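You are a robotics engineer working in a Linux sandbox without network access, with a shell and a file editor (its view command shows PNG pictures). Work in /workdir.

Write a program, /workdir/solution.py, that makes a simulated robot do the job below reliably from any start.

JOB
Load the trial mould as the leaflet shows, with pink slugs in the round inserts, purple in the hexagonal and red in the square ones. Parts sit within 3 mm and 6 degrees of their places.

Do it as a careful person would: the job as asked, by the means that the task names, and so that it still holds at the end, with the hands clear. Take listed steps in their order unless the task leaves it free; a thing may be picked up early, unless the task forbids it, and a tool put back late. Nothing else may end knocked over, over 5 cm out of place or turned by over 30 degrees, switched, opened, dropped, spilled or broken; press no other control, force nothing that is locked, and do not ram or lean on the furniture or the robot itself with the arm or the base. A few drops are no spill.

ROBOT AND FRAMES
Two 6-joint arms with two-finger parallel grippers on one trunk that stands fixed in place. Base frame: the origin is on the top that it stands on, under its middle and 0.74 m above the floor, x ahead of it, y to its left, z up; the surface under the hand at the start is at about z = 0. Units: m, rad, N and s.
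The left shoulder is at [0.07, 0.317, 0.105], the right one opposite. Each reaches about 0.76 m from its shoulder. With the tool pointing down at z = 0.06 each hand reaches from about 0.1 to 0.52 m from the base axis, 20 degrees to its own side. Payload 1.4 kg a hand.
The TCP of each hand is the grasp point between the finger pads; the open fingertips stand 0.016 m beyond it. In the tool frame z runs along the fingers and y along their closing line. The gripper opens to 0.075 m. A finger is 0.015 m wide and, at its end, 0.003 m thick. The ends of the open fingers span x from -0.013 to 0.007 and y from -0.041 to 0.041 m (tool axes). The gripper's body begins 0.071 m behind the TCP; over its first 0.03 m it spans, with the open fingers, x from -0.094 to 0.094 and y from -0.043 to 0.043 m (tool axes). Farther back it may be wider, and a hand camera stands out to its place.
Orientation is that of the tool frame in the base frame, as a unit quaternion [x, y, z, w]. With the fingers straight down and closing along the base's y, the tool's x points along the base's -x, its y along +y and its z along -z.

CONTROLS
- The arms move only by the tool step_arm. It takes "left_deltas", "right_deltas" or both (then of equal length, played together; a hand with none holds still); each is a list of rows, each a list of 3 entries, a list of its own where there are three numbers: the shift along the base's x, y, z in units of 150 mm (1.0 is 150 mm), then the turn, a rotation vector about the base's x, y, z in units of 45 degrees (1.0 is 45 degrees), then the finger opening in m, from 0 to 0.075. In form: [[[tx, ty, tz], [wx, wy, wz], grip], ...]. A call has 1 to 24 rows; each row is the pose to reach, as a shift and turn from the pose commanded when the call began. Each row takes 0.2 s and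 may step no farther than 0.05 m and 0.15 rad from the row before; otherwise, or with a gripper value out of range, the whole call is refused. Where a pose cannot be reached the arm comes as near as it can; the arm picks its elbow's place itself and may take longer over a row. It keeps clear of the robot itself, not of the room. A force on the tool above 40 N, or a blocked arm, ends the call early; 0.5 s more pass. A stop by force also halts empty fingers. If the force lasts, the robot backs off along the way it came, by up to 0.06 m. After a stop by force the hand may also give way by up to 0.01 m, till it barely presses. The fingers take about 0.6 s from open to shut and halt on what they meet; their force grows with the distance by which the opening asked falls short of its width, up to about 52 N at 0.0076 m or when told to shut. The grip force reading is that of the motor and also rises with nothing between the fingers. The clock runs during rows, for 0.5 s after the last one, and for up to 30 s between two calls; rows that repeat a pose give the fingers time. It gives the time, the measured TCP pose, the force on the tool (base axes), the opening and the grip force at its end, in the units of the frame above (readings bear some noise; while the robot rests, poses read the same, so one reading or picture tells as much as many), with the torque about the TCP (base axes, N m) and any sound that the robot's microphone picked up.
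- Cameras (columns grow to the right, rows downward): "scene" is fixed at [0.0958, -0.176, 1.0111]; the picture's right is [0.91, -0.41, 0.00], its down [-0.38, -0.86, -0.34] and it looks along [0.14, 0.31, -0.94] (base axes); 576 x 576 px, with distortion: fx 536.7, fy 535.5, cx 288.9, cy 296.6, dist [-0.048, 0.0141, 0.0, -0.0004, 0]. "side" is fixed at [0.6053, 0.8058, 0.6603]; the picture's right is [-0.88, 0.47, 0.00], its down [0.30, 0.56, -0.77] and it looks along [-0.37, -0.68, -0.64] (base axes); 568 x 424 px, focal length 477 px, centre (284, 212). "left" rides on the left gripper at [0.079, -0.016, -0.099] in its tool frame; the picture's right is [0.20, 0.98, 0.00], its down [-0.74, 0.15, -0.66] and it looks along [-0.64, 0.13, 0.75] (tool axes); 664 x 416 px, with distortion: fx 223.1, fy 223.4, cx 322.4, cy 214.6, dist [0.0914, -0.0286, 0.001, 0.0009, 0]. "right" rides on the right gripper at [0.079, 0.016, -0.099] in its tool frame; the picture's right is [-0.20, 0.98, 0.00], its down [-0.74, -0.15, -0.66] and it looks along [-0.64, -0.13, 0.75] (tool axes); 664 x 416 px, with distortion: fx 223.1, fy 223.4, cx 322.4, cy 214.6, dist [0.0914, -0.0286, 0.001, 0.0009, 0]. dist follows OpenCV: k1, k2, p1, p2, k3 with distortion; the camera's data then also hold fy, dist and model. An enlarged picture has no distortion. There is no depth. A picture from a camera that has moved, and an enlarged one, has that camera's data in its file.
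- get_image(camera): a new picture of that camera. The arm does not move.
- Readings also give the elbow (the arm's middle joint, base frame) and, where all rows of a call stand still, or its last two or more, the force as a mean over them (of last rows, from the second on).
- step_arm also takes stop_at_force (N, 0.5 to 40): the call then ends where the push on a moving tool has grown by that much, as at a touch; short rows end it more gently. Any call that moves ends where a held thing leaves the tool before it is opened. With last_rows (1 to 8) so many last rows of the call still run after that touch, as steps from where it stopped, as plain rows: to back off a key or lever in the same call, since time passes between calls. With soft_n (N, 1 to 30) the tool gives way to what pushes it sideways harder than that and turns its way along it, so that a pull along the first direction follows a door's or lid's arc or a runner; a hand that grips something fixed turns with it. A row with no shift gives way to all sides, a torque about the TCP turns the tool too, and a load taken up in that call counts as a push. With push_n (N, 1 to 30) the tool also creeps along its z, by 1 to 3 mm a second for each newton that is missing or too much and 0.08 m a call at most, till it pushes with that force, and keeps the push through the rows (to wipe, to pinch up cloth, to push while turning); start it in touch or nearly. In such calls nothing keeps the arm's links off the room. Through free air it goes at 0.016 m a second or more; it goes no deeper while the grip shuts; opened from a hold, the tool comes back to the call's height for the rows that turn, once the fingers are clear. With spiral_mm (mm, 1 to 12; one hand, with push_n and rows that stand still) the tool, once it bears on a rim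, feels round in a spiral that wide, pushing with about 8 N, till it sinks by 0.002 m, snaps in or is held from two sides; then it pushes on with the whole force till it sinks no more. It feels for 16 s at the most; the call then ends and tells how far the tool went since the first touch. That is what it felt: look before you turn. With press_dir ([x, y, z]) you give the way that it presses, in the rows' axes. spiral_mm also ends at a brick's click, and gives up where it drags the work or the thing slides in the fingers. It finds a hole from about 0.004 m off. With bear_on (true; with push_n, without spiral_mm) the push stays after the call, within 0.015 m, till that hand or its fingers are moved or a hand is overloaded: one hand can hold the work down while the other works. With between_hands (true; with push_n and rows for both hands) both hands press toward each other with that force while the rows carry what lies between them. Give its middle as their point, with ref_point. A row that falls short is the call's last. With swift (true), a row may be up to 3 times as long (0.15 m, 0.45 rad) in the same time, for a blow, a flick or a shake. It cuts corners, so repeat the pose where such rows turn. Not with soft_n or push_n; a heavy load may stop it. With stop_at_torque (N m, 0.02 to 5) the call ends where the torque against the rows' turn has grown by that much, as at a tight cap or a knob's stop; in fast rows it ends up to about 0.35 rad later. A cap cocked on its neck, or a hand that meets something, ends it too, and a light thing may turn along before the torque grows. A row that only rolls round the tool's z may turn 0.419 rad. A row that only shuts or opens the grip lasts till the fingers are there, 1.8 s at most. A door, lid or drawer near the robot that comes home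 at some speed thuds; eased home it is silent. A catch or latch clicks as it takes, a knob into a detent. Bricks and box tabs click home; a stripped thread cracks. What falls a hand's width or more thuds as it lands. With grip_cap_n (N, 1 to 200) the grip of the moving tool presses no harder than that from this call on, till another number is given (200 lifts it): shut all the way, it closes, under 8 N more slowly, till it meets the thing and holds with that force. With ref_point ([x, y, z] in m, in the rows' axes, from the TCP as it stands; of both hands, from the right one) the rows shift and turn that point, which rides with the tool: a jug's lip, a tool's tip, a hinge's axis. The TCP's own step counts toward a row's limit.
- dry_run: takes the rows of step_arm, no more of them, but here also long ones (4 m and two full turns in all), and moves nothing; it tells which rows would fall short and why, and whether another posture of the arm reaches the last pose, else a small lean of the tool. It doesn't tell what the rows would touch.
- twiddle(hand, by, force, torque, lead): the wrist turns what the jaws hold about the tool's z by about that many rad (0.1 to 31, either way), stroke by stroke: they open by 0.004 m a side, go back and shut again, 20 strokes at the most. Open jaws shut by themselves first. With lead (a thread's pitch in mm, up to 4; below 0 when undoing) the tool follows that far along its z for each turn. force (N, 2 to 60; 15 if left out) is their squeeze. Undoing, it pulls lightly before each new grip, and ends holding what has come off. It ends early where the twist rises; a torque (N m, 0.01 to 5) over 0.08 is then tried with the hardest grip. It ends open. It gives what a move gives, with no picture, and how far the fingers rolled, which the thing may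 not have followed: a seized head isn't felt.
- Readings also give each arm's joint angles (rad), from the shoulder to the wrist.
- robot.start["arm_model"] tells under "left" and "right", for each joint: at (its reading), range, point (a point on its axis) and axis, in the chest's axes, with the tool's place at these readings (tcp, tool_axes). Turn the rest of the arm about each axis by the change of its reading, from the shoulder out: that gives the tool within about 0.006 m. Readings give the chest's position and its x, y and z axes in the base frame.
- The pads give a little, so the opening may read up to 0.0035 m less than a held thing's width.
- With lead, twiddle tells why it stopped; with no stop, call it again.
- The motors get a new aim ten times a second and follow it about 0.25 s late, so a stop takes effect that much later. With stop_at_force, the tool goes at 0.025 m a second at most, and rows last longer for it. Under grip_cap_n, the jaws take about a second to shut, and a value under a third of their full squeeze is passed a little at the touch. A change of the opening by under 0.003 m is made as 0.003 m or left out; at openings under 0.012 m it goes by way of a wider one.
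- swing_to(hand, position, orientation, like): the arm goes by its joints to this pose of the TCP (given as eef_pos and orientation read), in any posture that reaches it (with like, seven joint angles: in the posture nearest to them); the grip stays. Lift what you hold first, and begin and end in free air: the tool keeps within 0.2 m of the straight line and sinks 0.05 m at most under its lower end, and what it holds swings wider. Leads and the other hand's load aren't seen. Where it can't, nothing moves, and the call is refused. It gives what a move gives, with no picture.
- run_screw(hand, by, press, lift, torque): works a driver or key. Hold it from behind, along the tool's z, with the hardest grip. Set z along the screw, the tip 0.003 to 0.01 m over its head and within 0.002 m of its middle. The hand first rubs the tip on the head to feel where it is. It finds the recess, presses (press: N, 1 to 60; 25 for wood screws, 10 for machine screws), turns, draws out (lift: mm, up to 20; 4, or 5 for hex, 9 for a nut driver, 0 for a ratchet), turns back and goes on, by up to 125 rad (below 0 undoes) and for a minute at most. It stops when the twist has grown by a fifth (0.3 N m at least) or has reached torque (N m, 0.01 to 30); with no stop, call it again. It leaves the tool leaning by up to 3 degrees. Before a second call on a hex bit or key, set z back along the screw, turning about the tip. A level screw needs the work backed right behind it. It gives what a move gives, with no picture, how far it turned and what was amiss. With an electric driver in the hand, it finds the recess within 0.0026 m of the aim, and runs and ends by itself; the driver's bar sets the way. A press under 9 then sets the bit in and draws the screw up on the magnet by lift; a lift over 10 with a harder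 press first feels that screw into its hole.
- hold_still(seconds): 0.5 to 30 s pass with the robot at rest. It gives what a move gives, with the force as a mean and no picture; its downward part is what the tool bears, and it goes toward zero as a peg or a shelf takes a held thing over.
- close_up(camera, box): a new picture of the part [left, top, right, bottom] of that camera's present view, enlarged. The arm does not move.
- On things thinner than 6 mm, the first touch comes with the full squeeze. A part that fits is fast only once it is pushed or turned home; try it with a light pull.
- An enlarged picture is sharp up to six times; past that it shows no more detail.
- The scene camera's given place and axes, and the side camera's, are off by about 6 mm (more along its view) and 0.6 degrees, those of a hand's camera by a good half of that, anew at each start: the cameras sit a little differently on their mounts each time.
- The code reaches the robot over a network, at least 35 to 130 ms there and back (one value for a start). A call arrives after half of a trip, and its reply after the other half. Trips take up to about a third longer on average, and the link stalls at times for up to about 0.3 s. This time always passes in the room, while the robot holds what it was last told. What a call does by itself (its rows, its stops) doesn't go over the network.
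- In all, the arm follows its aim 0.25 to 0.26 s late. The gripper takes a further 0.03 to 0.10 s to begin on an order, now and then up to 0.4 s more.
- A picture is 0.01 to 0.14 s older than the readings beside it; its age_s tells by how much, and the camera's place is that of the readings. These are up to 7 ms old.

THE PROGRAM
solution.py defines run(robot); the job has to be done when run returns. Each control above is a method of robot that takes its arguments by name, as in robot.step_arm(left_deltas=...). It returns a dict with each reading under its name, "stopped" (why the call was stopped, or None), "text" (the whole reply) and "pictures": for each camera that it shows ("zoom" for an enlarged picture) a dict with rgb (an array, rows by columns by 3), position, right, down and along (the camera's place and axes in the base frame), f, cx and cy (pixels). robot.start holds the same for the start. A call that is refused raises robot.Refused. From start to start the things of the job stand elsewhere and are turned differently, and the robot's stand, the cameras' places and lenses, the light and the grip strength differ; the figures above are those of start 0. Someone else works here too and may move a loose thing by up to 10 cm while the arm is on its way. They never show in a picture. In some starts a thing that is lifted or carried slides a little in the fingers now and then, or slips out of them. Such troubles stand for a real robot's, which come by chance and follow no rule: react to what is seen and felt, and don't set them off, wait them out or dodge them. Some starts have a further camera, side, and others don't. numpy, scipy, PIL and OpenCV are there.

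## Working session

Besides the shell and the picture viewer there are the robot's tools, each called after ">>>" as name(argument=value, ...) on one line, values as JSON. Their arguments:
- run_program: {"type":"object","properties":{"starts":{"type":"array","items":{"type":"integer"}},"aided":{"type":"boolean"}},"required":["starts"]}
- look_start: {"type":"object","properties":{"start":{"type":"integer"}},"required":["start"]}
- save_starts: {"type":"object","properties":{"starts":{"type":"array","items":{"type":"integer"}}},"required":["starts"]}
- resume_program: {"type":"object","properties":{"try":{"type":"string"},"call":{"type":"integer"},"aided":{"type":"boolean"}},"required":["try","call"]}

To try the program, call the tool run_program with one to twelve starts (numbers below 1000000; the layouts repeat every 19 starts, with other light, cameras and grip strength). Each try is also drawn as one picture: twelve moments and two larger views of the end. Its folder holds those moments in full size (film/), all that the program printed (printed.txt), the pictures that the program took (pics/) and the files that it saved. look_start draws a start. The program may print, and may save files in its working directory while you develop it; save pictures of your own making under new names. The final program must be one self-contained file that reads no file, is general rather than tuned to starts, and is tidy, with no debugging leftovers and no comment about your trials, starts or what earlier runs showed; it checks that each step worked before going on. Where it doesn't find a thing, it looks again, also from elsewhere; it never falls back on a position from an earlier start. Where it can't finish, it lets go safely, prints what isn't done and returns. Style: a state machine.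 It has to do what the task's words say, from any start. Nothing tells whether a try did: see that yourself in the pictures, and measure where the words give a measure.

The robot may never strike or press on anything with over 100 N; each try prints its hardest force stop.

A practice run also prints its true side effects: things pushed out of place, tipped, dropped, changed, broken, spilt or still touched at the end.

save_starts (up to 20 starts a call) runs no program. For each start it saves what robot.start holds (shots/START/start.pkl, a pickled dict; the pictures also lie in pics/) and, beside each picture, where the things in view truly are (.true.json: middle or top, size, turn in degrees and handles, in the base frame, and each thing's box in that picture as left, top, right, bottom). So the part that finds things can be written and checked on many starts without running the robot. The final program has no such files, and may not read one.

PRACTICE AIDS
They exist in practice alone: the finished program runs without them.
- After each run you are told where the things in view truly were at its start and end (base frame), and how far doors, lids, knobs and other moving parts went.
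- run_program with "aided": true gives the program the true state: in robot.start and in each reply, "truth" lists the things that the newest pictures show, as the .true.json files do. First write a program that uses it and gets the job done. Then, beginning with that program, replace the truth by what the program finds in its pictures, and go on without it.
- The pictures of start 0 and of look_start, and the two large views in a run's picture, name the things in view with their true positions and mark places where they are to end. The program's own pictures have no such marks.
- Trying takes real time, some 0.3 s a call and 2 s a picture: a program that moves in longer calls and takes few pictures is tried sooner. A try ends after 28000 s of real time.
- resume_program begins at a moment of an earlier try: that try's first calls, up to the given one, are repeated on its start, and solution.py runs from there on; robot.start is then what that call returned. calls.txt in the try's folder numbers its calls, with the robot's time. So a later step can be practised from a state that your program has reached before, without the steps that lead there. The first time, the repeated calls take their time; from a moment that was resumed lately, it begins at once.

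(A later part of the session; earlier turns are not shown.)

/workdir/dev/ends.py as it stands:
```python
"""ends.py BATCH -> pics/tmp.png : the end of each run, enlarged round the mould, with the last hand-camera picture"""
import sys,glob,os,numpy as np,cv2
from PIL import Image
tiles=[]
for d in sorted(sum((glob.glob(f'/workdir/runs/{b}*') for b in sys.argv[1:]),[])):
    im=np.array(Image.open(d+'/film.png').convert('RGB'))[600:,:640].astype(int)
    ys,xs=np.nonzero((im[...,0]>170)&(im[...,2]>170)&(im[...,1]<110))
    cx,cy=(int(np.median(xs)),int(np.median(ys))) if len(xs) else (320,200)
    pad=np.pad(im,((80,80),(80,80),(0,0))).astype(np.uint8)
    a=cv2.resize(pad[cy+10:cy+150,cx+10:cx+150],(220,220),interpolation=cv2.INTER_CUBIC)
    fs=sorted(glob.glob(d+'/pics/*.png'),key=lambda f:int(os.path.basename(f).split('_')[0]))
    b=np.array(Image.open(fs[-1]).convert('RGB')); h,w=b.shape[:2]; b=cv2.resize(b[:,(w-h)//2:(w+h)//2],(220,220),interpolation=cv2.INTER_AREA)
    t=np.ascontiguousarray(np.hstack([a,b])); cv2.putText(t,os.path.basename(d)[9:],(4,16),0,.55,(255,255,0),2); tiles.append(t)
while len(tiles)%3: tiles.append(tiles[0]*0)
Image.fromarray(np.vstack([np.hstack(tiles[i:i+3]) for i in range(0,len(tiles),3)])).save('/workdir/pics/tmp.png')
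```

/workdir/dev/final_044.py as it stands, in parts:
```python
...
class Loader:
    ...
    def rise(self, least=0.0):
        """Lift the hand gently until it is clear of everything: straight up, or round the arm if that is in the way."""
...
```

>>> run_program(starts=[600,601,602,603,604,605,606,607,608,609,610,611])

```text
start 600: the program ran to its end; ended at 801 s after 707 calls; force stops 0; side effects: none; picture: runs/044_start600/film.png
truly, at the start (base frame, m): mould base middle [0.215, -0.36, 0.014], turned -84.0 degrees; round insert middle [0.179, -0.152, 0.014], turned -66.0 degrees; silicone slug middle [0.128, -0.666, 0.015], turned -87.0 degrees; hexagonal insert middle [0.115, -0.047, 0.014], turned -107.0 degrees; round insert middle [0.266, -0.017, 0.014], turned -64.0 degrees; silicone slug middle [0.176, -0.609, 0.015], turned -87.0 degrees; silicone slug middle [0.123, -0.558, 0.015], turned -87.0 degrees; square insert middle [0.273, -0.117, 0.014], turned -90.0 degrees; silicone slug middle [0.178, -0.663, 0.015], turned -87.0 degrees; square insert middle [0.124, -0.118, 0.014], turned -73.0 degrees; silicone slug middle [0.126, -0.612, 0.015], turned -87.0 degrees; guide pin middle [0.394, -0.05, 0.041], turned -103.0 degrees; hexagonal insert middle [0.367, -0.315, 0.014], turned -103.0 degrees; guide pin middle [0.383, -0.097, 0.041], turned -103.0 degrees; guide pin middle [0.372, -0.144, 0.041], turned -103.0 degrees; guide pin middle [0.362, -0.191, 0.041], turned -103.0 degrees
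truly, at the end (base frame, m): mould base middle [0.215, -0.36, 0.014], turned -84.0 degrees; round insert middle [0.182, -0.313, 0.028], turned -176.0 degrees; silicone slug middle [0.238, -0.308, 0.041], turned -50.0 degrees; hexagonal insert middle [0.188, -0.363, 0.028], turned 36.0 degrees; round insert middle [0.238, -0.307, 0.028], turned -165.0 degrees; silicone slug middle [0.242, -0.357, 0.041], turned -54.0 degrees; silicone slug middle [0.188, -0.364, 0.041], turned -82.0 degrees; square insert middle [0.249, -0.407, 0.028], turned -84.0 degrees; silicone slug middle [0.249, -0.406, 0.041], turned -39.0 degrees; square insert middle [0.193, -0.413, 0.028], turned 96.0 degrees; silicone slug middle [0.194, -0.413, 0.041], turned -81.0 degrees; guide pin middle [0.274, -0.44, 0.041], turned -175.0 degrees; hexagonal insert middle [0.243, -0.357, 0.028], turned -144.0 degrees; guide pin middle [0.256, -0.269, 0.041], turned -142.0 degrees; guide pin middle [0.175, -0.451, 0.041], turned 141.0 degrees; guide pin middle [0.156, -0.28, 0.041], turned 157.0 degrees
PICK: the hexagonal insert is not where it was

start 601: the program ran to its end; ended at 688 s after 569 calls; force stops 0; side effects: none; picture: runs/044_start601/film.png
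truly, at the start (base frame, m): mould base middle [0.228, -0.36, 0.014], turned -96.0 degrees; round insert middle [0.164, -0.194, 0.014], turned -72.0 degrees; silicone slug middle [0.175, -0.654, 0.015], turned -96.0 degrees; hexagonal insert middle [0.182, -0.099, 0.014], turned -56.0 degrees; round insert middle [0.272, -0.068, 0.014], turned -77.0 degrees; silicone slug middle [0.231, -0.606, 0.015], turned -96.0 degrees; silicone slug middle [0.187, -0.546, 0.015], turned -96.0 degrees; square insert middle [0.291, -0.125, 0.014], turned -95.0 degrees; silicone slug middle [0.224, -0.659, 0.015], turned -96.0 degrees; square insert middle [0.081, -0.151, 0.014], turned -127.0 degrees; silicone slug middle [0.181, -0.6, 0.015], turned -96.0 degrees; guide pin middle [0.435, -0.017, 0.041], turned -102.0 degrees; hexagonal insert middle [0.356, -0.292, 0.014], turned -63.0 degrees; guide pin middle [0.425, -0.064, 0.041], turned -102.0 degrees; guide pin middle [0.414, -0.111, 0.041], turned -102.0 degrees; guide pin middle [0.404, -0.158, 0.041], turned -102.0 degrees
truly, at the end (base frame, m): mould base middle [0.228, -0.36, 0.014], turned -96.0 degrees; round insert middle [0.206, -0.307, 0.028], turned -124.0 degrees; silicone slug middle [0.261, -0.314, 0.041], turned -27.0 degrees; hexagonal insert middle [0.2, -0.357, 0.028], turned -156.0 degrees; round insert middle [0.261, -0.314, 0.028], turned -123.0 degrees; silicone slug middle [0.255, -0.362, 0.041], turned -58.0 degrees; silicone slug middle [0.2, -0.357, 0.041], turned -88.0 degrees; square insert middle [0.25, -0.413, 0.028], turned -97.0 degrees; silicone slug middle [0.25, -0.413, 0.041], turned -71.0 degrees; square insert middle [0.195, -0.407, 0.028], turned -7.0 degrees; silicone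 slug middle [0.194, -0.407, 0.041], turned -89.0 degrees; guide pin middle [0.268, -0.451, 0.041], turned -170.0 degrees; hexagonal insert middle [0.256, -0.363, 0.028], turned -96.0 degrees; guide pin middle [0.287, -0.28, 0.041], turned -120.0 degrees; guide pin middle [0.169, -0.44, 0.041], turned 157.0 degrees; guide pin middle [0.188, -0.269, 0.041], turned -151.0 degrees

start 602: the program ran to its end; ended at 694 s after 630 calls; force stops 0; side effects: none; picture: runs/044_start602/film.png
truly, at the start (base frame, m): mould base middle [0.289, -0.278, 0.014], turned -91.0 degrees; round insert middle [0.15, -0.236, 0.014], turned -62.0 degrees; silicone slug middle [0.146, -0.563, 0.015], turned -121.0 degrees; hexagonal insert middle [0.182, 0.003, 0.014], turned -57.0 degrees; round insert middle [0.244, -0.084, 0.014], turned -104.0 degrees; silicone slug middle [0.216, -0.542, 0.015], turned -121.0 degrees; silicone slug middle [0.201, -0.47, 0.015], turned -121.0 degrees; square insert middle [0.187, -0.144, 0.014], turned -49.0 degrees; silicone slug middle [0.189, -0.588, 0.015], turned -121.0 degrees; square insert middle [0.172, -0.085, 0.014], turned -127.0 degrees; silicone slug middle [0.173, -0.516, 0.015], turned -121.0 degrees; guide pin middle [0.448, -0.032, 0.041], turned -91.0 degrees; hexagonal insert middle [0.319, -0.118, 0.014], turned -74.0 degrees; guide pin middle [0.447, -0.079, 0.041], turned -91.0 degrees; guide pin middle [0.446, -0.127, 0.041], turned -91.0 degrees; guide pin middle [0.445, -0.175, 0.041], turned -91.0 degrees
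truly, at the end (base frame, m): mould base middle [0.289, -0.278, 0.014], turned -91.0 degrees; round insert middle [0.262, -0.228, 0.028], turned -47.0 degrees; silicone slug middle [0.318, -0.229, 0.041], turned -33.0 degrees; round insert middle [0.318, -0.228, 0.028], turned -143.0 degrees; silicone slug middle [0.318, -0.278, 0.041], turned -62.0 degrees; silicone slug middle [0.26, -0.278, 0.041], turned -78.0 degrees; square insert middle [0.261, -0.328, 0.028], turned -90.0 degrees; silicone slug middle [0.261, -0.327, 0.041], turned -79.0 degrees; silicone slug middle [0.316, -0.328, 0.041], turned -62.0 degrees; guide pin middle [0.338, -0.365, 0.041], turned -88.0 degrees; hexagonal insert middle [0.261, -0.277, 0.028], turned -90.0 degrees; guide pin middle [0.34, -0.193, 0.041], turned -115.0 degrees; guide pin middle [0.24, -0.192, 0.041], turned -37.0 degrees; guide pin middle [0.238, -0.364, 0.041], turned -157.0 degrees; silicone slug middle [0.263, -0.228, 0.041], turned -48.0 degrees; top plate middle [0.289, -0.278, 0.07], turned -91.0 degrees

start 603: the program ran to its end; ended at 708 s after 587 calls; force stops 0; side effects: none; picture: runs/044_start603/film.png
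truly, at the start (base frame, m): mould base middle [0.223, -0.366, 0.014], turned -88.0 degrees; round insert middle [0.211, -0.229, 0.014], turned -114.0 degrees; silicone slug middle [0.231, -0.656, 0.015], turned -67.0 degrees; hexagonal insert middle [0.324, -0.177, 0.014], turned -91.0 degrees; round insert middle [0.339, -0.041, 0.014], turned -79.0 degrees; silicone slug middle [0.256, -0.586, 0.015], turned -67.0 degrees; silicone slug middle [0.189, -0.556, 0.015], turned -67.0 degrees; square insert middle [0.149, -0.164, 0.014], turned -100.0 degrees; silicone slug middle [0.277, -0.636, 0.015], turned -67.0 degrees; square insert middle [0.233, -0.115, 0.014], turned -74.0 degrees; silicone slug middle [0.21, -0.606, 0.015], turned -67.0 degrees; guide pin middle [0.406, -0.019, 0.041], turned -84.0 degrees; hexagonal insert middle [0.217, -0.168, 0.014], turned -96.0 degrees; guide pin middle [0.411, -0.067, 0.041], turned -84.0 degrees; guide pin middle [0.415, -0.114, 0.041], turned -84.0 degrees; guide pin middle [0.42, -0.162, 0.041], turned -84.0 degrees
truly, at the end (base frame, m): mould base middle [0.223, -0.366, 0.014], turned -88.0 degrees; round insert middle [0.193, -0.317, 0.028], turned -158.0 degrees; silicone slug middle [0.25, -0.316, 0.041], turned -7.0 degrees; hexagonal insert middle [0.251, -0.366, 0.028], turned -89.0 degrees; round insert middle [0.249, -0.316, 0.028], turned -127.0 degrees; silicone slug middle [0.251, -0.366, 0.041], turned -38.0 degrees; silicone slug middle [0.195, -0.367, 0.041], turned -52.0 degrees; square insert middle [0.196, -0.417, 0.028], turned -179.0 degrees; silicone slug middle [0.252, -0.415, 0.041], turned -38.0 degrees; square insert middle [0.253, -0.416, 0.028], turned -88.0 degrees; silicone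 slug middle [0.195, -0.417, 0.041], turned -49.0 degrees; guide pin middle [0.271, -0.279, 0.041], turned -143.0 degrees; hexagonal insert middle [0.195, -0.368, 0.028], turned 151.0 degrees; guide pin middle [0.275, -0.451, 0.041], turned -98.0 degrees; guide pin middle [0.175, -0.454, 0.041], turned -110.0 degrees; guide pin middle [0.171, -0.282, 0.041], turned 51.0 degrees

start 604: the program ran to its end; ended at 687 s after 614 calls; force stops 0; side effects: none; picture: runs/044_start604/film.png
truly, at the start (base frame, m): mould base middle [0.281, 0.412, 0.014], turned -78.0 degrees; round insert middle [0.154, 0.511, 0.014], turned -89.0 degrees; silicone slug middle [0.156, 0.122, 0.015], turned -88.0 degrees; hexagonal insert middle [0.335, 0.711, 0.014], turned -64.0 degrees; round insert middle [0.308, 0.65, 0.014], turned -116.0 degrees; silicone slug middle [0.205, 0.178, 0.015], turned -88.0 degrees; silicone slug middle [0.153, 0.23, 0.015], turned -88.0 degrees; square insert middle [0.371, 0.655, 0.014], turned -93.0 degrees; silicone slug middle [0.206, 0.124, 0.015], turned -88.0 degrees; square insert middle [0.176, 0.61, 0.014], turned -100.0 degrees; silicone slug middle [0.155, 0.176, 0.015], turned -88.0 degrees; guide pin middle [0.486, 0.709, 0.041], turned -103.0 degrees; hexagonal insert middle [0.313, 0.562, 0.014], turned -91.0 degrees; guide pin middle [0.475, 0.662, 0.041], turned -103.0 degrees; guide pin middle [0.463, 0.615, 0.041], turned -103.0 degrees; guide pin middle [0.452, 0.568, 0.041], turned -103.0 degrees
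truly, at the end (base frame, m): mould base middle [0.281, 0.412, 0.014], turned -78.0 degrees; round insert middle [0.298, 0.467, 0.028], turned -134.0 degrees; silicone slug middle [0.244, 0.456, 0.041], turned 13.0 degrees; hexagonal insert middle [0.309, 0.417, 0.028], turned -138.0 degrees; round insert middle [0.244, 0.455, 0.028], turned -142.0 degrees; silicone slug middle [0.309, 0.417, 0.041], turned -33.0 degrees; silicone slug middle [0.253, 0.407, 0.041], turned -63.0 degrees; square insert middle [0.319, 0.368, 0.028], turned -168.0 degrees; silicone slug middle [0.318, 0.368, 0.041], turned -29.0 degrees; square insert middle [0.264, 0.358, 0.028], turned -169.0 degrees; silicone slug middle [0.265, 0.358, 0.041], turned -63.0 degrees; guide pin middle [0.347, 0.338, 0.041], turned -135.0 degrees; hexagonal insert middle [0.254, 0.406, 0.028], turned -138.0 degrees; guide pin middle [0.215, 0.486, 0.041], turned -131.0 degrees; guide pin middle [0.313, 0.506, 0.041], turned -104.0 degrees; guide pin middle [0.249, 0.318, 0.041], turned -96.0 degrees

start 605: the program ran to its end; ended at 693 s after 637 calls; force stops 0; side effects: none; picture: runs/044_start605/film.png
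truly, at the start (base frame, m): mould base middle [0.288, -0.304, 0.014], turned -87.0 degrees; round insert middle [0.212, -0.137, 0.014], turned -60.0 degrees; silicone slug middle [0.222, -0.631, 0.015], turned -73.0 degrees; hexagonal insert middle [0.349, -0.02, 0.014], turned -112.0 degrees; round insert middle [0.383, -0.099, 0.014], turned -90.0 degrees; silicone slug middle [0.254, -0.564, 0.015], turned -73.0 degrees; silicone slug middle [0.19, -0.527, 0.015], turned -73.0 degrees; square insert middle [0.314, -0.079, 0.014], turned -57.0 degrees; silicone slug middle [0.27, -0.616, 0.015], turned -73.0 degrees; square insert middle [0.146, -0.193, 0.014], turned -75.0 degrees; silicone slug middle [0.206, -0.579, 0.015], turned -73.0 degrees; guide pin middle [0.472, 0.03, 0.041], turned -95.0 degrees; hexagonal insert middle [0.272, -0.148, 0.014], turned -77.0 degrees; guide pin middle [0.467, -0.018, 0.041], turned -95.0 degrees; guide pin middle [0.463, -0.066, 0.041], turned -95.0 degrees; guide pin middle [0.459, -0.114, 0.041], turned -95.0 degrees
truly, at the end (base frame, m): mould base middle [0.288, -0.304, 0.014], turned -87.0 degrees; round insert middle [0.257, -0.255, 0.028], turned -96.0 degrees; hexagonal insert middle [0.316, -0.303, 0.028], turned -147.0 degrees; round insert middle [0.313, -0.253, 0.028], turned -96.0 degrees; silicone slug middle [0.316, -0.302, 0.041], turned -10.0 degrees; silicone slug middle [0.26, -0.305, 0.041], turned -28.0 degrees; square insert middle [0.319, -0.353, 0.028], turned -87.0 degrees; silicone slug middle [0.319, -0.353, 0.041], turned -22.0 degrees; square insert middle [0.263, -0.355, 0.028], turned -87.0 degrees; silicone slug middle [0.263, -0.355, 0.041], turned -23.0 degrees; guide pin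 middle [0.343, -0.387, 0.041], turned -96.0 degrees; hexagonal insert middle [0.26, -0.305, 0.028], turned -87.0 degrees; guide pin middle [0.333, -0.215, 0.041], turned -121.0 degrees; guide pin middle [0.234, -0.221, 0.041], turned -102.0 degrees; guide pin middle [0.243, -0.392, 0.041], turned -113.0 degrees; silicone slug middle [0.314, -0.253, 0.041], turned -7.0 degrees

start 606: the program ran to its end; ended at 778 s after 716 calls; force stops 0; side effects: none; picture: runs/044_start606/film.png
truly, at the start (base frame, m): mould base middle [0.264, -0.281, 0.014], turned -86.0 degrees; round insert middle [0.142, -0.189, 0.014], turned -107.0 degrees; silicone slug middle [0.2, -0.592, 0.015], turned -65.0 degrees; hexagonal insert middle [0.145, -0.016, 0.014], turned -79.0 degrees; round insert middle [0.231, -0.111, 0.014], turned -58.0 degrees; silicone slug middle [0.223, -0.522, 0.015], turned -65.0 degrees; silicone slug middle [0.155, -0.494, 0.015], turned -65.0 degrees; square insert middle [0.363, -0.064, 0.014], turned -92.0 degrees; silicone slug middle [0.246, -0.571, 0.015], turned -65.0 degrees; square insert middle [0.307, -0.053, 0.014], turned -127.0 degrees; silicone slug middle [0.178, -0.543, 0.015], turned -65.0 degrees; guide pin middle [0.501, -0.032, 0.041], turned -90.0 degrees; hexagonal insert middle [0.292, -0.114, 0.014], turned -62.0 degrees; guide pin middle [0.501, -0.08, 0.041], turned -90.0 degrees; guide pin middle [0.501, -0.128, 0.041], turned -90.0 degrees; guide pin middle [0.501, -0.176, 0.041], turned -90.0 degrees
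truly, at the end (base frame, m): mould base middle [0.264, -0.281, 0.014], turned -86.0 degrees; round insert middle [0.233, -0.233, 0.028], turned -118.0 degrees; silicone slug middle [0.288, -0.229, 0.041], turned 13.0 degrees; hexagonal insert middle [0.236, -0.283, 0.028], turned -86.0 degrees; round insert middle [0.289, -0.229, 0.028], turned -79.0 degrees; silicone slug middle [0.293, -0.278, 0.041], turned -13.0 degrees; silicone slug middle [0.236, -0.284, 0.041], turned -18.0 degrees; square insert middle [0.295, -0.328, 0.028], turned -86.0 degrees; silicone slug middle [0.295, -0.329, 0.041], turned -17.0 degrees; square insert middle [0.239, -0.333, 0.028], turned 94.0 degrees; silicone slug middle [0.24, -0.333, 0.041], turned -34.0 degrees; guide pin middle [0.308, -0.191, 0.041], turned -56.0 degrees; hexagonal insert middle [0.292, -0.278, 0.028], turned -86.0 degrees; guide pin middle [0.32, -0.363, 0.041], turned -80.0 degrees; guide pin middle [0.208, -0.198, 0.041], turned -96.0 degrees; guide pin middle [0.22, -0.37, 0.041], turned -148.0 degrees

start 607: the program ran to its end; ended at 890 s after 782 calls; force stops 0; side effects: none; picture: runs/044_start607/film.png
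truly, at the start (base frame, m): mould base middle [0.245, -0.35, 0.014], turned -89.0 degrees; round insert middle [0.211, -0.202, 0.014], turned -112.0 degrees; silicone slug middle [0.111, -0.639, 0.015], turned -103.0 degrees; hexagonal insert middle [0.171, -0.027, 0.014], turned -36.0 degrees; round insert middle [0.302, -0.027, 0.014], turned -103.0 degrees; silicone slug middle [0.172, -0.598, 0.015], turned -103.0 degrees; silicone slug middle [0.135, -0.534, 0.015], turned -103.0 degrees; square insert middle [0.277, -0.135, 0.014], turned -66.0 degrees; silicone slug middle [0.159, -0.651, 0.015], turned -103.0 degrees; square insert middle [0.16, -0.103, 0.014], turned -117.0 degrees; silicone slug middle [0.123, -0.587, 0.015], turned -103.0 degrees; guide pin middle [0.406, -0.136, 0.041], turned -77.0 degrees; hexagonal insert middle [0.335, -0.162, 0.014], turned -97.0 degrees; guide pin middle [0.417, -0.183, 0.041], turned -77.0 degrees; guide pin middle [0.427, -0.23, 0.041], turned -77.0 degrees; guide pin middle [0.438, -0.277, 0.041], turned -77.0 degrees
truly, at the end (base frame, m): mould base middle [0.245, -0.35, 0.014], turned -89.0 degrees; round insert middle [0.216, -0.3, 0.028], turned -144.0 degrees; silicone slug middle [0.273, -0.299, 0.041], turned -24.0 degrees; hexagonal insert middle [0.217, -0.35, 0.028], turned -149.0 degrees; round insert middle [0.272, -0.299, 0.028], turned -147.0 degrees; silicone slug middle [0.273, -0.349, 0.041], turned -57.0 degrees; silicone slug middle [0.217, -0.351, 0.041], turned -70.0 degrees; square insert middle [0.274, -0.399, 0.028], turned -89.0 degrees; silicone slug middle [0.274, -0.4, 0.041], turned -56.0 degrees; square insert middle [0.218, -0.4, 0.028], turned -179.0 degrees; silicone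 slug middle [0.218, -0.4, 0.041], turned -61.0 degrees; guide pin middle [0.296, -0.435, 0.041], turned -120.0 degrees; hexagonal insert middle [0.273, -0.349, 0.028], turned -89.0 degrees; guide pin middle [0.193, -0.264, 0.041], turned -121.0 degrees; guide pin middle [0.196, -0.436, 0.041], turned -141.0 degrees; guide pin middle [0.293, -0.263, 0.041], turned -85.0 degrees
PICK: the hexagonal insert has left the fingers
PICK: the square insert has left the fingers
PICK: the guide pin has left the fingers
PICK: the guide pin has left the fingers

start 608: the program ran to its end; ended at 756 s after 619 calls; force stops 0; side effects: none; picture: runs/044_start608/film.png
truly, at the start (base frame, m): mould base middle [0.304, 0.218, 0.014], turned -87.0 degrees; round insert middle [0.139, 0.253, 0.014], turned -104.0 degrees; silicone slug middle [0.205, -0.109, 0.015], turned -121.0 degrees; hexagonal insert middle [0.283, 0.517, 0.014], turned -56.0 degrees; round insert middle [0.22, 0.415, 0.014], turned -70.0 degrees; silicone slug middle [0.276, -0.089, 0.015], turned -121.0 degrees; silicone slug middle [0.261, -0.016, 0.015], turned -121.0 degrees; square insert middle [0.324, 0.446, 0.014], turned -72.0 degrees; silicone slug middle [0.248, -0.135, 0.015], turned -121.0 degrees; square insert middle [0.176, 0.347, 0.014], turned -82.0 degrees; silicone slug middle [0.233, -0.062, 0.015], turned -121.0 degrees; guide pin middle [0.462, 0.448, 0.041], turned -92.0 degrees; hexagonal insert middle [0.198, 0.229, 0.014], turned -120.0 degrees; guide pin middle [0.46, 0.4, 0.041], turned -92.0 degrees; guide pin middle [0.458, 0.352, 0.041], turned -92.0 degrees; guide pin middle [0.456, 0.304, 0.041], turned -92.0 degrees
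truly, at the end (base frame, m): mould base middle [0.304, 0.218, 0.014], turned -87.0 degrees; round insert middle [0.274, 0.267, 0.028], turned -26.0 degrees; silicone slug middle [0.275, 0.265, 0.041], turned -76.0 degrees; hexagonal insert middle [0.333, 0.219, 0.028], turned -87.0 degrees; round insert middle [0.33, 0.269, 0.028], turned -116.0 degrees; silicone slug middle [0.276, 0.217, 0.041], turned -78.0 degrees; silicone slug middle [0.332, 0.219, 0.041], turned -77.0 degrees; square insert middle [0.335, 0.169, 0.028], turned -87.0 degrees; silicone slug middle [0.279, 0.168, 0.041], turned -92.0 degrees; square insert middle [0.279, 0.167, 0.028], turned -177.0 degrees; silicone slug middle [0.335, 0.169, 0.041], turned -90.0 degrees; guide pin middle [0.259, 0.13, 0.041], turned -121.0 degrees; hexagonal insert middle [0.277, 0.216, 0.028], turned -147.0 degrees; guide pin middle [0.35, 0.306, 0.041], turned -110.0 degrees; guide pin middle [0.25, 0.302, 0.041], turned -44.0 degrees; guide pin middle [0.359, 0.135, 0.041], turned -133.0 degrees
PICK: the hexagonal insert is not where it was

start 609: the program ran to its end; ended at 754 s after 639 calls; force stops 0; side effects: none; picture: runs/044_start609/film.png
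truly, at the start (base frame, m): mould base middle [0.245, -0.332, 0.014], turned -92.0 degrees; round insert middle [0.25, -0.136, 0.014], turned -75.0 degrees; silicone slug middle [0.104, -0.648, 0.015], turned -91.0 degrees; hexagonal insert middle [0.168, -0.084, 0.014], turned -62.0 degrees; round insert middle [0.268, -0.028, 0.014], turned -100.0 degrees; silicone slug middle [0.155, -0.595, 0.015], turned -91.0 degrees; silicone slug middle [0.107, -0.54, 0.015], turned -91.0 degrees; square insert middle [0.135, -0.236, 0.014], turned -73.0 degrees; silicone slug middle [0.154, -0.649, 0.015], turned -91.0 degrees; square insert middle [0.13, -0.158, 0.014], turned -122.0 degrees; silicone slug middle [0.105, -0.594, 0.015], turned -91.0 degrees; guide pin middle [0.418, -0.101, 0.041], turned -94.0 degrees; hexagonal insert middle [0.248, -0.188, 0.014], turned -93.0 degrees; guide pin middle [0.415, -0.148, 0.041], turned -94.0 degrees; guide pin middle [0.411, -0.196, 0.041], turned -94.0 degrees; guide pin middle [0.408, -0.244, 0.041], turned -94.0 degrees
truly, at the end (base frame, m): mould base middle [0.245, -0.332, 0.014], turned -92.0 degrees; round insert middle [0.218, -0.281, 0.028], turned -141.0 degrees; silicone slug middle [0.274, -0.284, 0.041], turned -19.0 degrees; hexagonal insert middle [0.273, -0.333, 0.028], turned -151.0 degrees; round insert middle [0.274, -0.283, 0.028], turned -157.0 degrees; silicone slug middle [0.274, -0.333, 0.041], turned -32.0 degrees; silicone slug middle [0.218, -0.331, 0.041], turned -63.0 degrees; silicone slug middle [0.272, -0.383, 0.041], turned -31.0 degrees; square insert middle [0.272, -0.383, 0.028], turned 88.0 degrees; silicone slug middle [0.215, -0.381, 0.041], turned -67.0 degrees; guide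 pin middle [0.298, -0.248, 0.041], turned -112.0 degrees; hexagonal insert middle [0.217, -0.332, 0.028], turned 148.0 degrees; guide pin middle [0.293, -0.42, 0.041], turned -117.0 degrees; guide pin middle [0.193, -0.417, 0.041], turned 179.0 degrees; guide pin middle [0.198, -0.245, 0.041], turned -115.0 degrees; silicone slug middle [0.219, -0.282, 0.041], turned -49.0 degrees
PICK: the square insert is not where it was

start 610: the program ran to its end; ended at 689 s after 642 calls; force stops 0; side effects: none; picture: runs/044_start610/film.png
truly, at the start (base frame, m): mould base middle [0.224, -0.355, 0.014], turned -94.0 degrees; round insert middle [0.211, -0.136, 0.014], turned -92.0 degrees; silicone slug middle [0.16, -0.642, 0.015], turned -96.0 degrees; hexagonal insert middle [0.169, -0.016, 0.014], turned -53.0 degrees; round insert middle [0.29, -0.044, 0.014], turned -113.0 degrees; silicone slug middle [0.215, -0.593, 0.015], turned -96.0 degrees; silicone slug middle [0.171, -0.534, 0.015], turned -96.0 degrees; square insert middle [0.274, -0.109, 0.014], turned -103.0 degrees; silicone slug middle [0.21, -0.647, 0.015], turned -96.0 degrees; square insert middle [0.147, -0.134, 0.014], turned -74.0 degrees; silicone slug middle [0.166, -0.588, 0.015], turned -96.0 degrees; guide pin middle [0.38, -0.139, 0.041], turned -68.0 degrees; hexagonal insert middle [0.27, -0.212, 0.014], turned -108.0 degrees; guide pin middle [0.397, -0.183, 0.041], turned -68.0 degrees; guide pin middle [0.415, -0.228, 0.041], turned -68.0 degrees; guide pin middle [0.433, -0.273, 0.041], turned -68.0 degrees
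truly, at the end (base frame, m): mould base middle [0.224, -0.355, 0.014], turned -94.0 degrees; round insert middle [0.199, -0.304, 0.028], turned -171.0 degrees; silicone slug middle [0.256, -0.307, 0.041], turned -26.0 degrees; hexagonal insert middle [0.252, -0.358, 0.028], turned -154.0 degrees; round insert middle [0.255, -0.308, 0.028], turned -163.0 degrees; silicone slug middle [0.251, -0.358, 0.041], turned -55.0 degrees; silicone slug middle [0.196, -0.354, 0.041], turned -84.0 degrees; square insert middle [0.247, -0.407, 0.028], turned 176.0 degrees; silicone slug middle [0.248, -0.408, 0.041], turned -56.0 degrees; square insert middle [0.192, -0.404, 0.028], turned 86.0 degrees; silicone slug middle [0.192, -0.404, 0.041], turned -101.0 degrees; guide pin middle [0.167, -0.438, 0.041], turned -179.0 degrees; hexagonal insert middle [0.196, -0.353, 0.028], turned 146.0 degrees; guide pin middle [0.18, -0.266, 0.041], turned -113.0 degrees; guide pin middle [0.267, -0.445, 0.041], turned -117.0 degrees; guide pin middle [0.28, -0.274, 0.041], turned -73.0 degrees

start 611: the program ran to its end; ended at 756 s after 650 calls; force stops 0; side effects: none; picture: runs/044_start611/film.png
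truly, at the start (base frame, m): mould base middle [0.213, -0.347, 0.014], turned -77.0 degrees; round insert middle [0.113, -0.199, 0.014], turned -78.0 degrees; silicone slug middle [0.158, -0.634, 0.015], turned -101.0 degrees; hexagonal insert middle [0.12, -0.056, 0.014], turned -76.0 degrees; round insert middle [0.182, -0.124, 0.014], turned -128.0 degrees; silicone slug middle [0.217, -0.591, 0.015], turned -101.0 degrees; silicone slug middle [0.179, -0.528, 0.015], turned -101.0 degrees; square insert middle [0.339, -0.115, 0.014], turned -56.0 degrees; silicone slug middle [0.207, -0.644, 0.015], turned -101.0 degrees; square insert middle [0.25, -0.107, 0.014], turned -123.0 degrees; silicone slug middle [0.168, -0.581, 0.015], turned -101.0 degrees; guide pin middle [0.448, -0.028, 0.041], turned -100.0 degrees; hexagonal insert middle [0.32, -0.201, 0.014], turned -94.0 degrees; guide pin middle [0.439, -0.075, 0.041], turned -100.0 degrees; guide pin middle [0.431, -0.123, 0.041], turned -100.0 degrees; guide pin middle [0.422, -0.17, 0.041], turned -100.0 degrees
truly, at the end (base frame, m): mould base middle [0.213, -0.347, 0.014], turned -77.0 degrees; round insert middle [0.175, -0.305, 0.028], turned -142.0 degrees; silicone slug middle [0.229, -0.292, 0.041], turned -46.0 degrees; hexagonal insert middle [0.186, -0.353, 0.028], turned 103.0 degrees; round insert middle [0.229, -0.292, 0.028], turned 157.0 degrees; silicone slug middle [0.241, -0.341, 0.041], turned -59.0 degrees; silicone slug middle [0.185, -0.354, 0.041], turned -103.0 degrees; silicone slug middle [0.252, -0.39, 0.041], turned -73.0 degrees; square insert middle [0.197, -0.402, 0.028], turned 103.0 degrees; silicone slug middle [0.196, -0.402, 0.041], turned -105.0 degrees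; guide pin middle [0.242, -0.252, 0.041], turned -119.0 degrees; hexagonal insert middle [0.241, -0.341, 0.028], turned -137.0 degrees; guide pin middle [0.184, -0.443, 0.041], turned -110.0 degrees; guide pin middle [0.282, -0.42, 0.041], turned -179.0 degrees; guide pin middle [0.145, -0.275, 0.041], turned -42.0 degrees; silicone slug middle [0.174, -0.306, 0.041], turned -93.0 degrees
```

```bash
cd /workdir && python dev/ends.py 044 && cp pics/tmp.png pics/ends044.png && python dev/open_mould.py 044 && cp pics/tmp.png pics/open044.png
```

```text
(no output)
```

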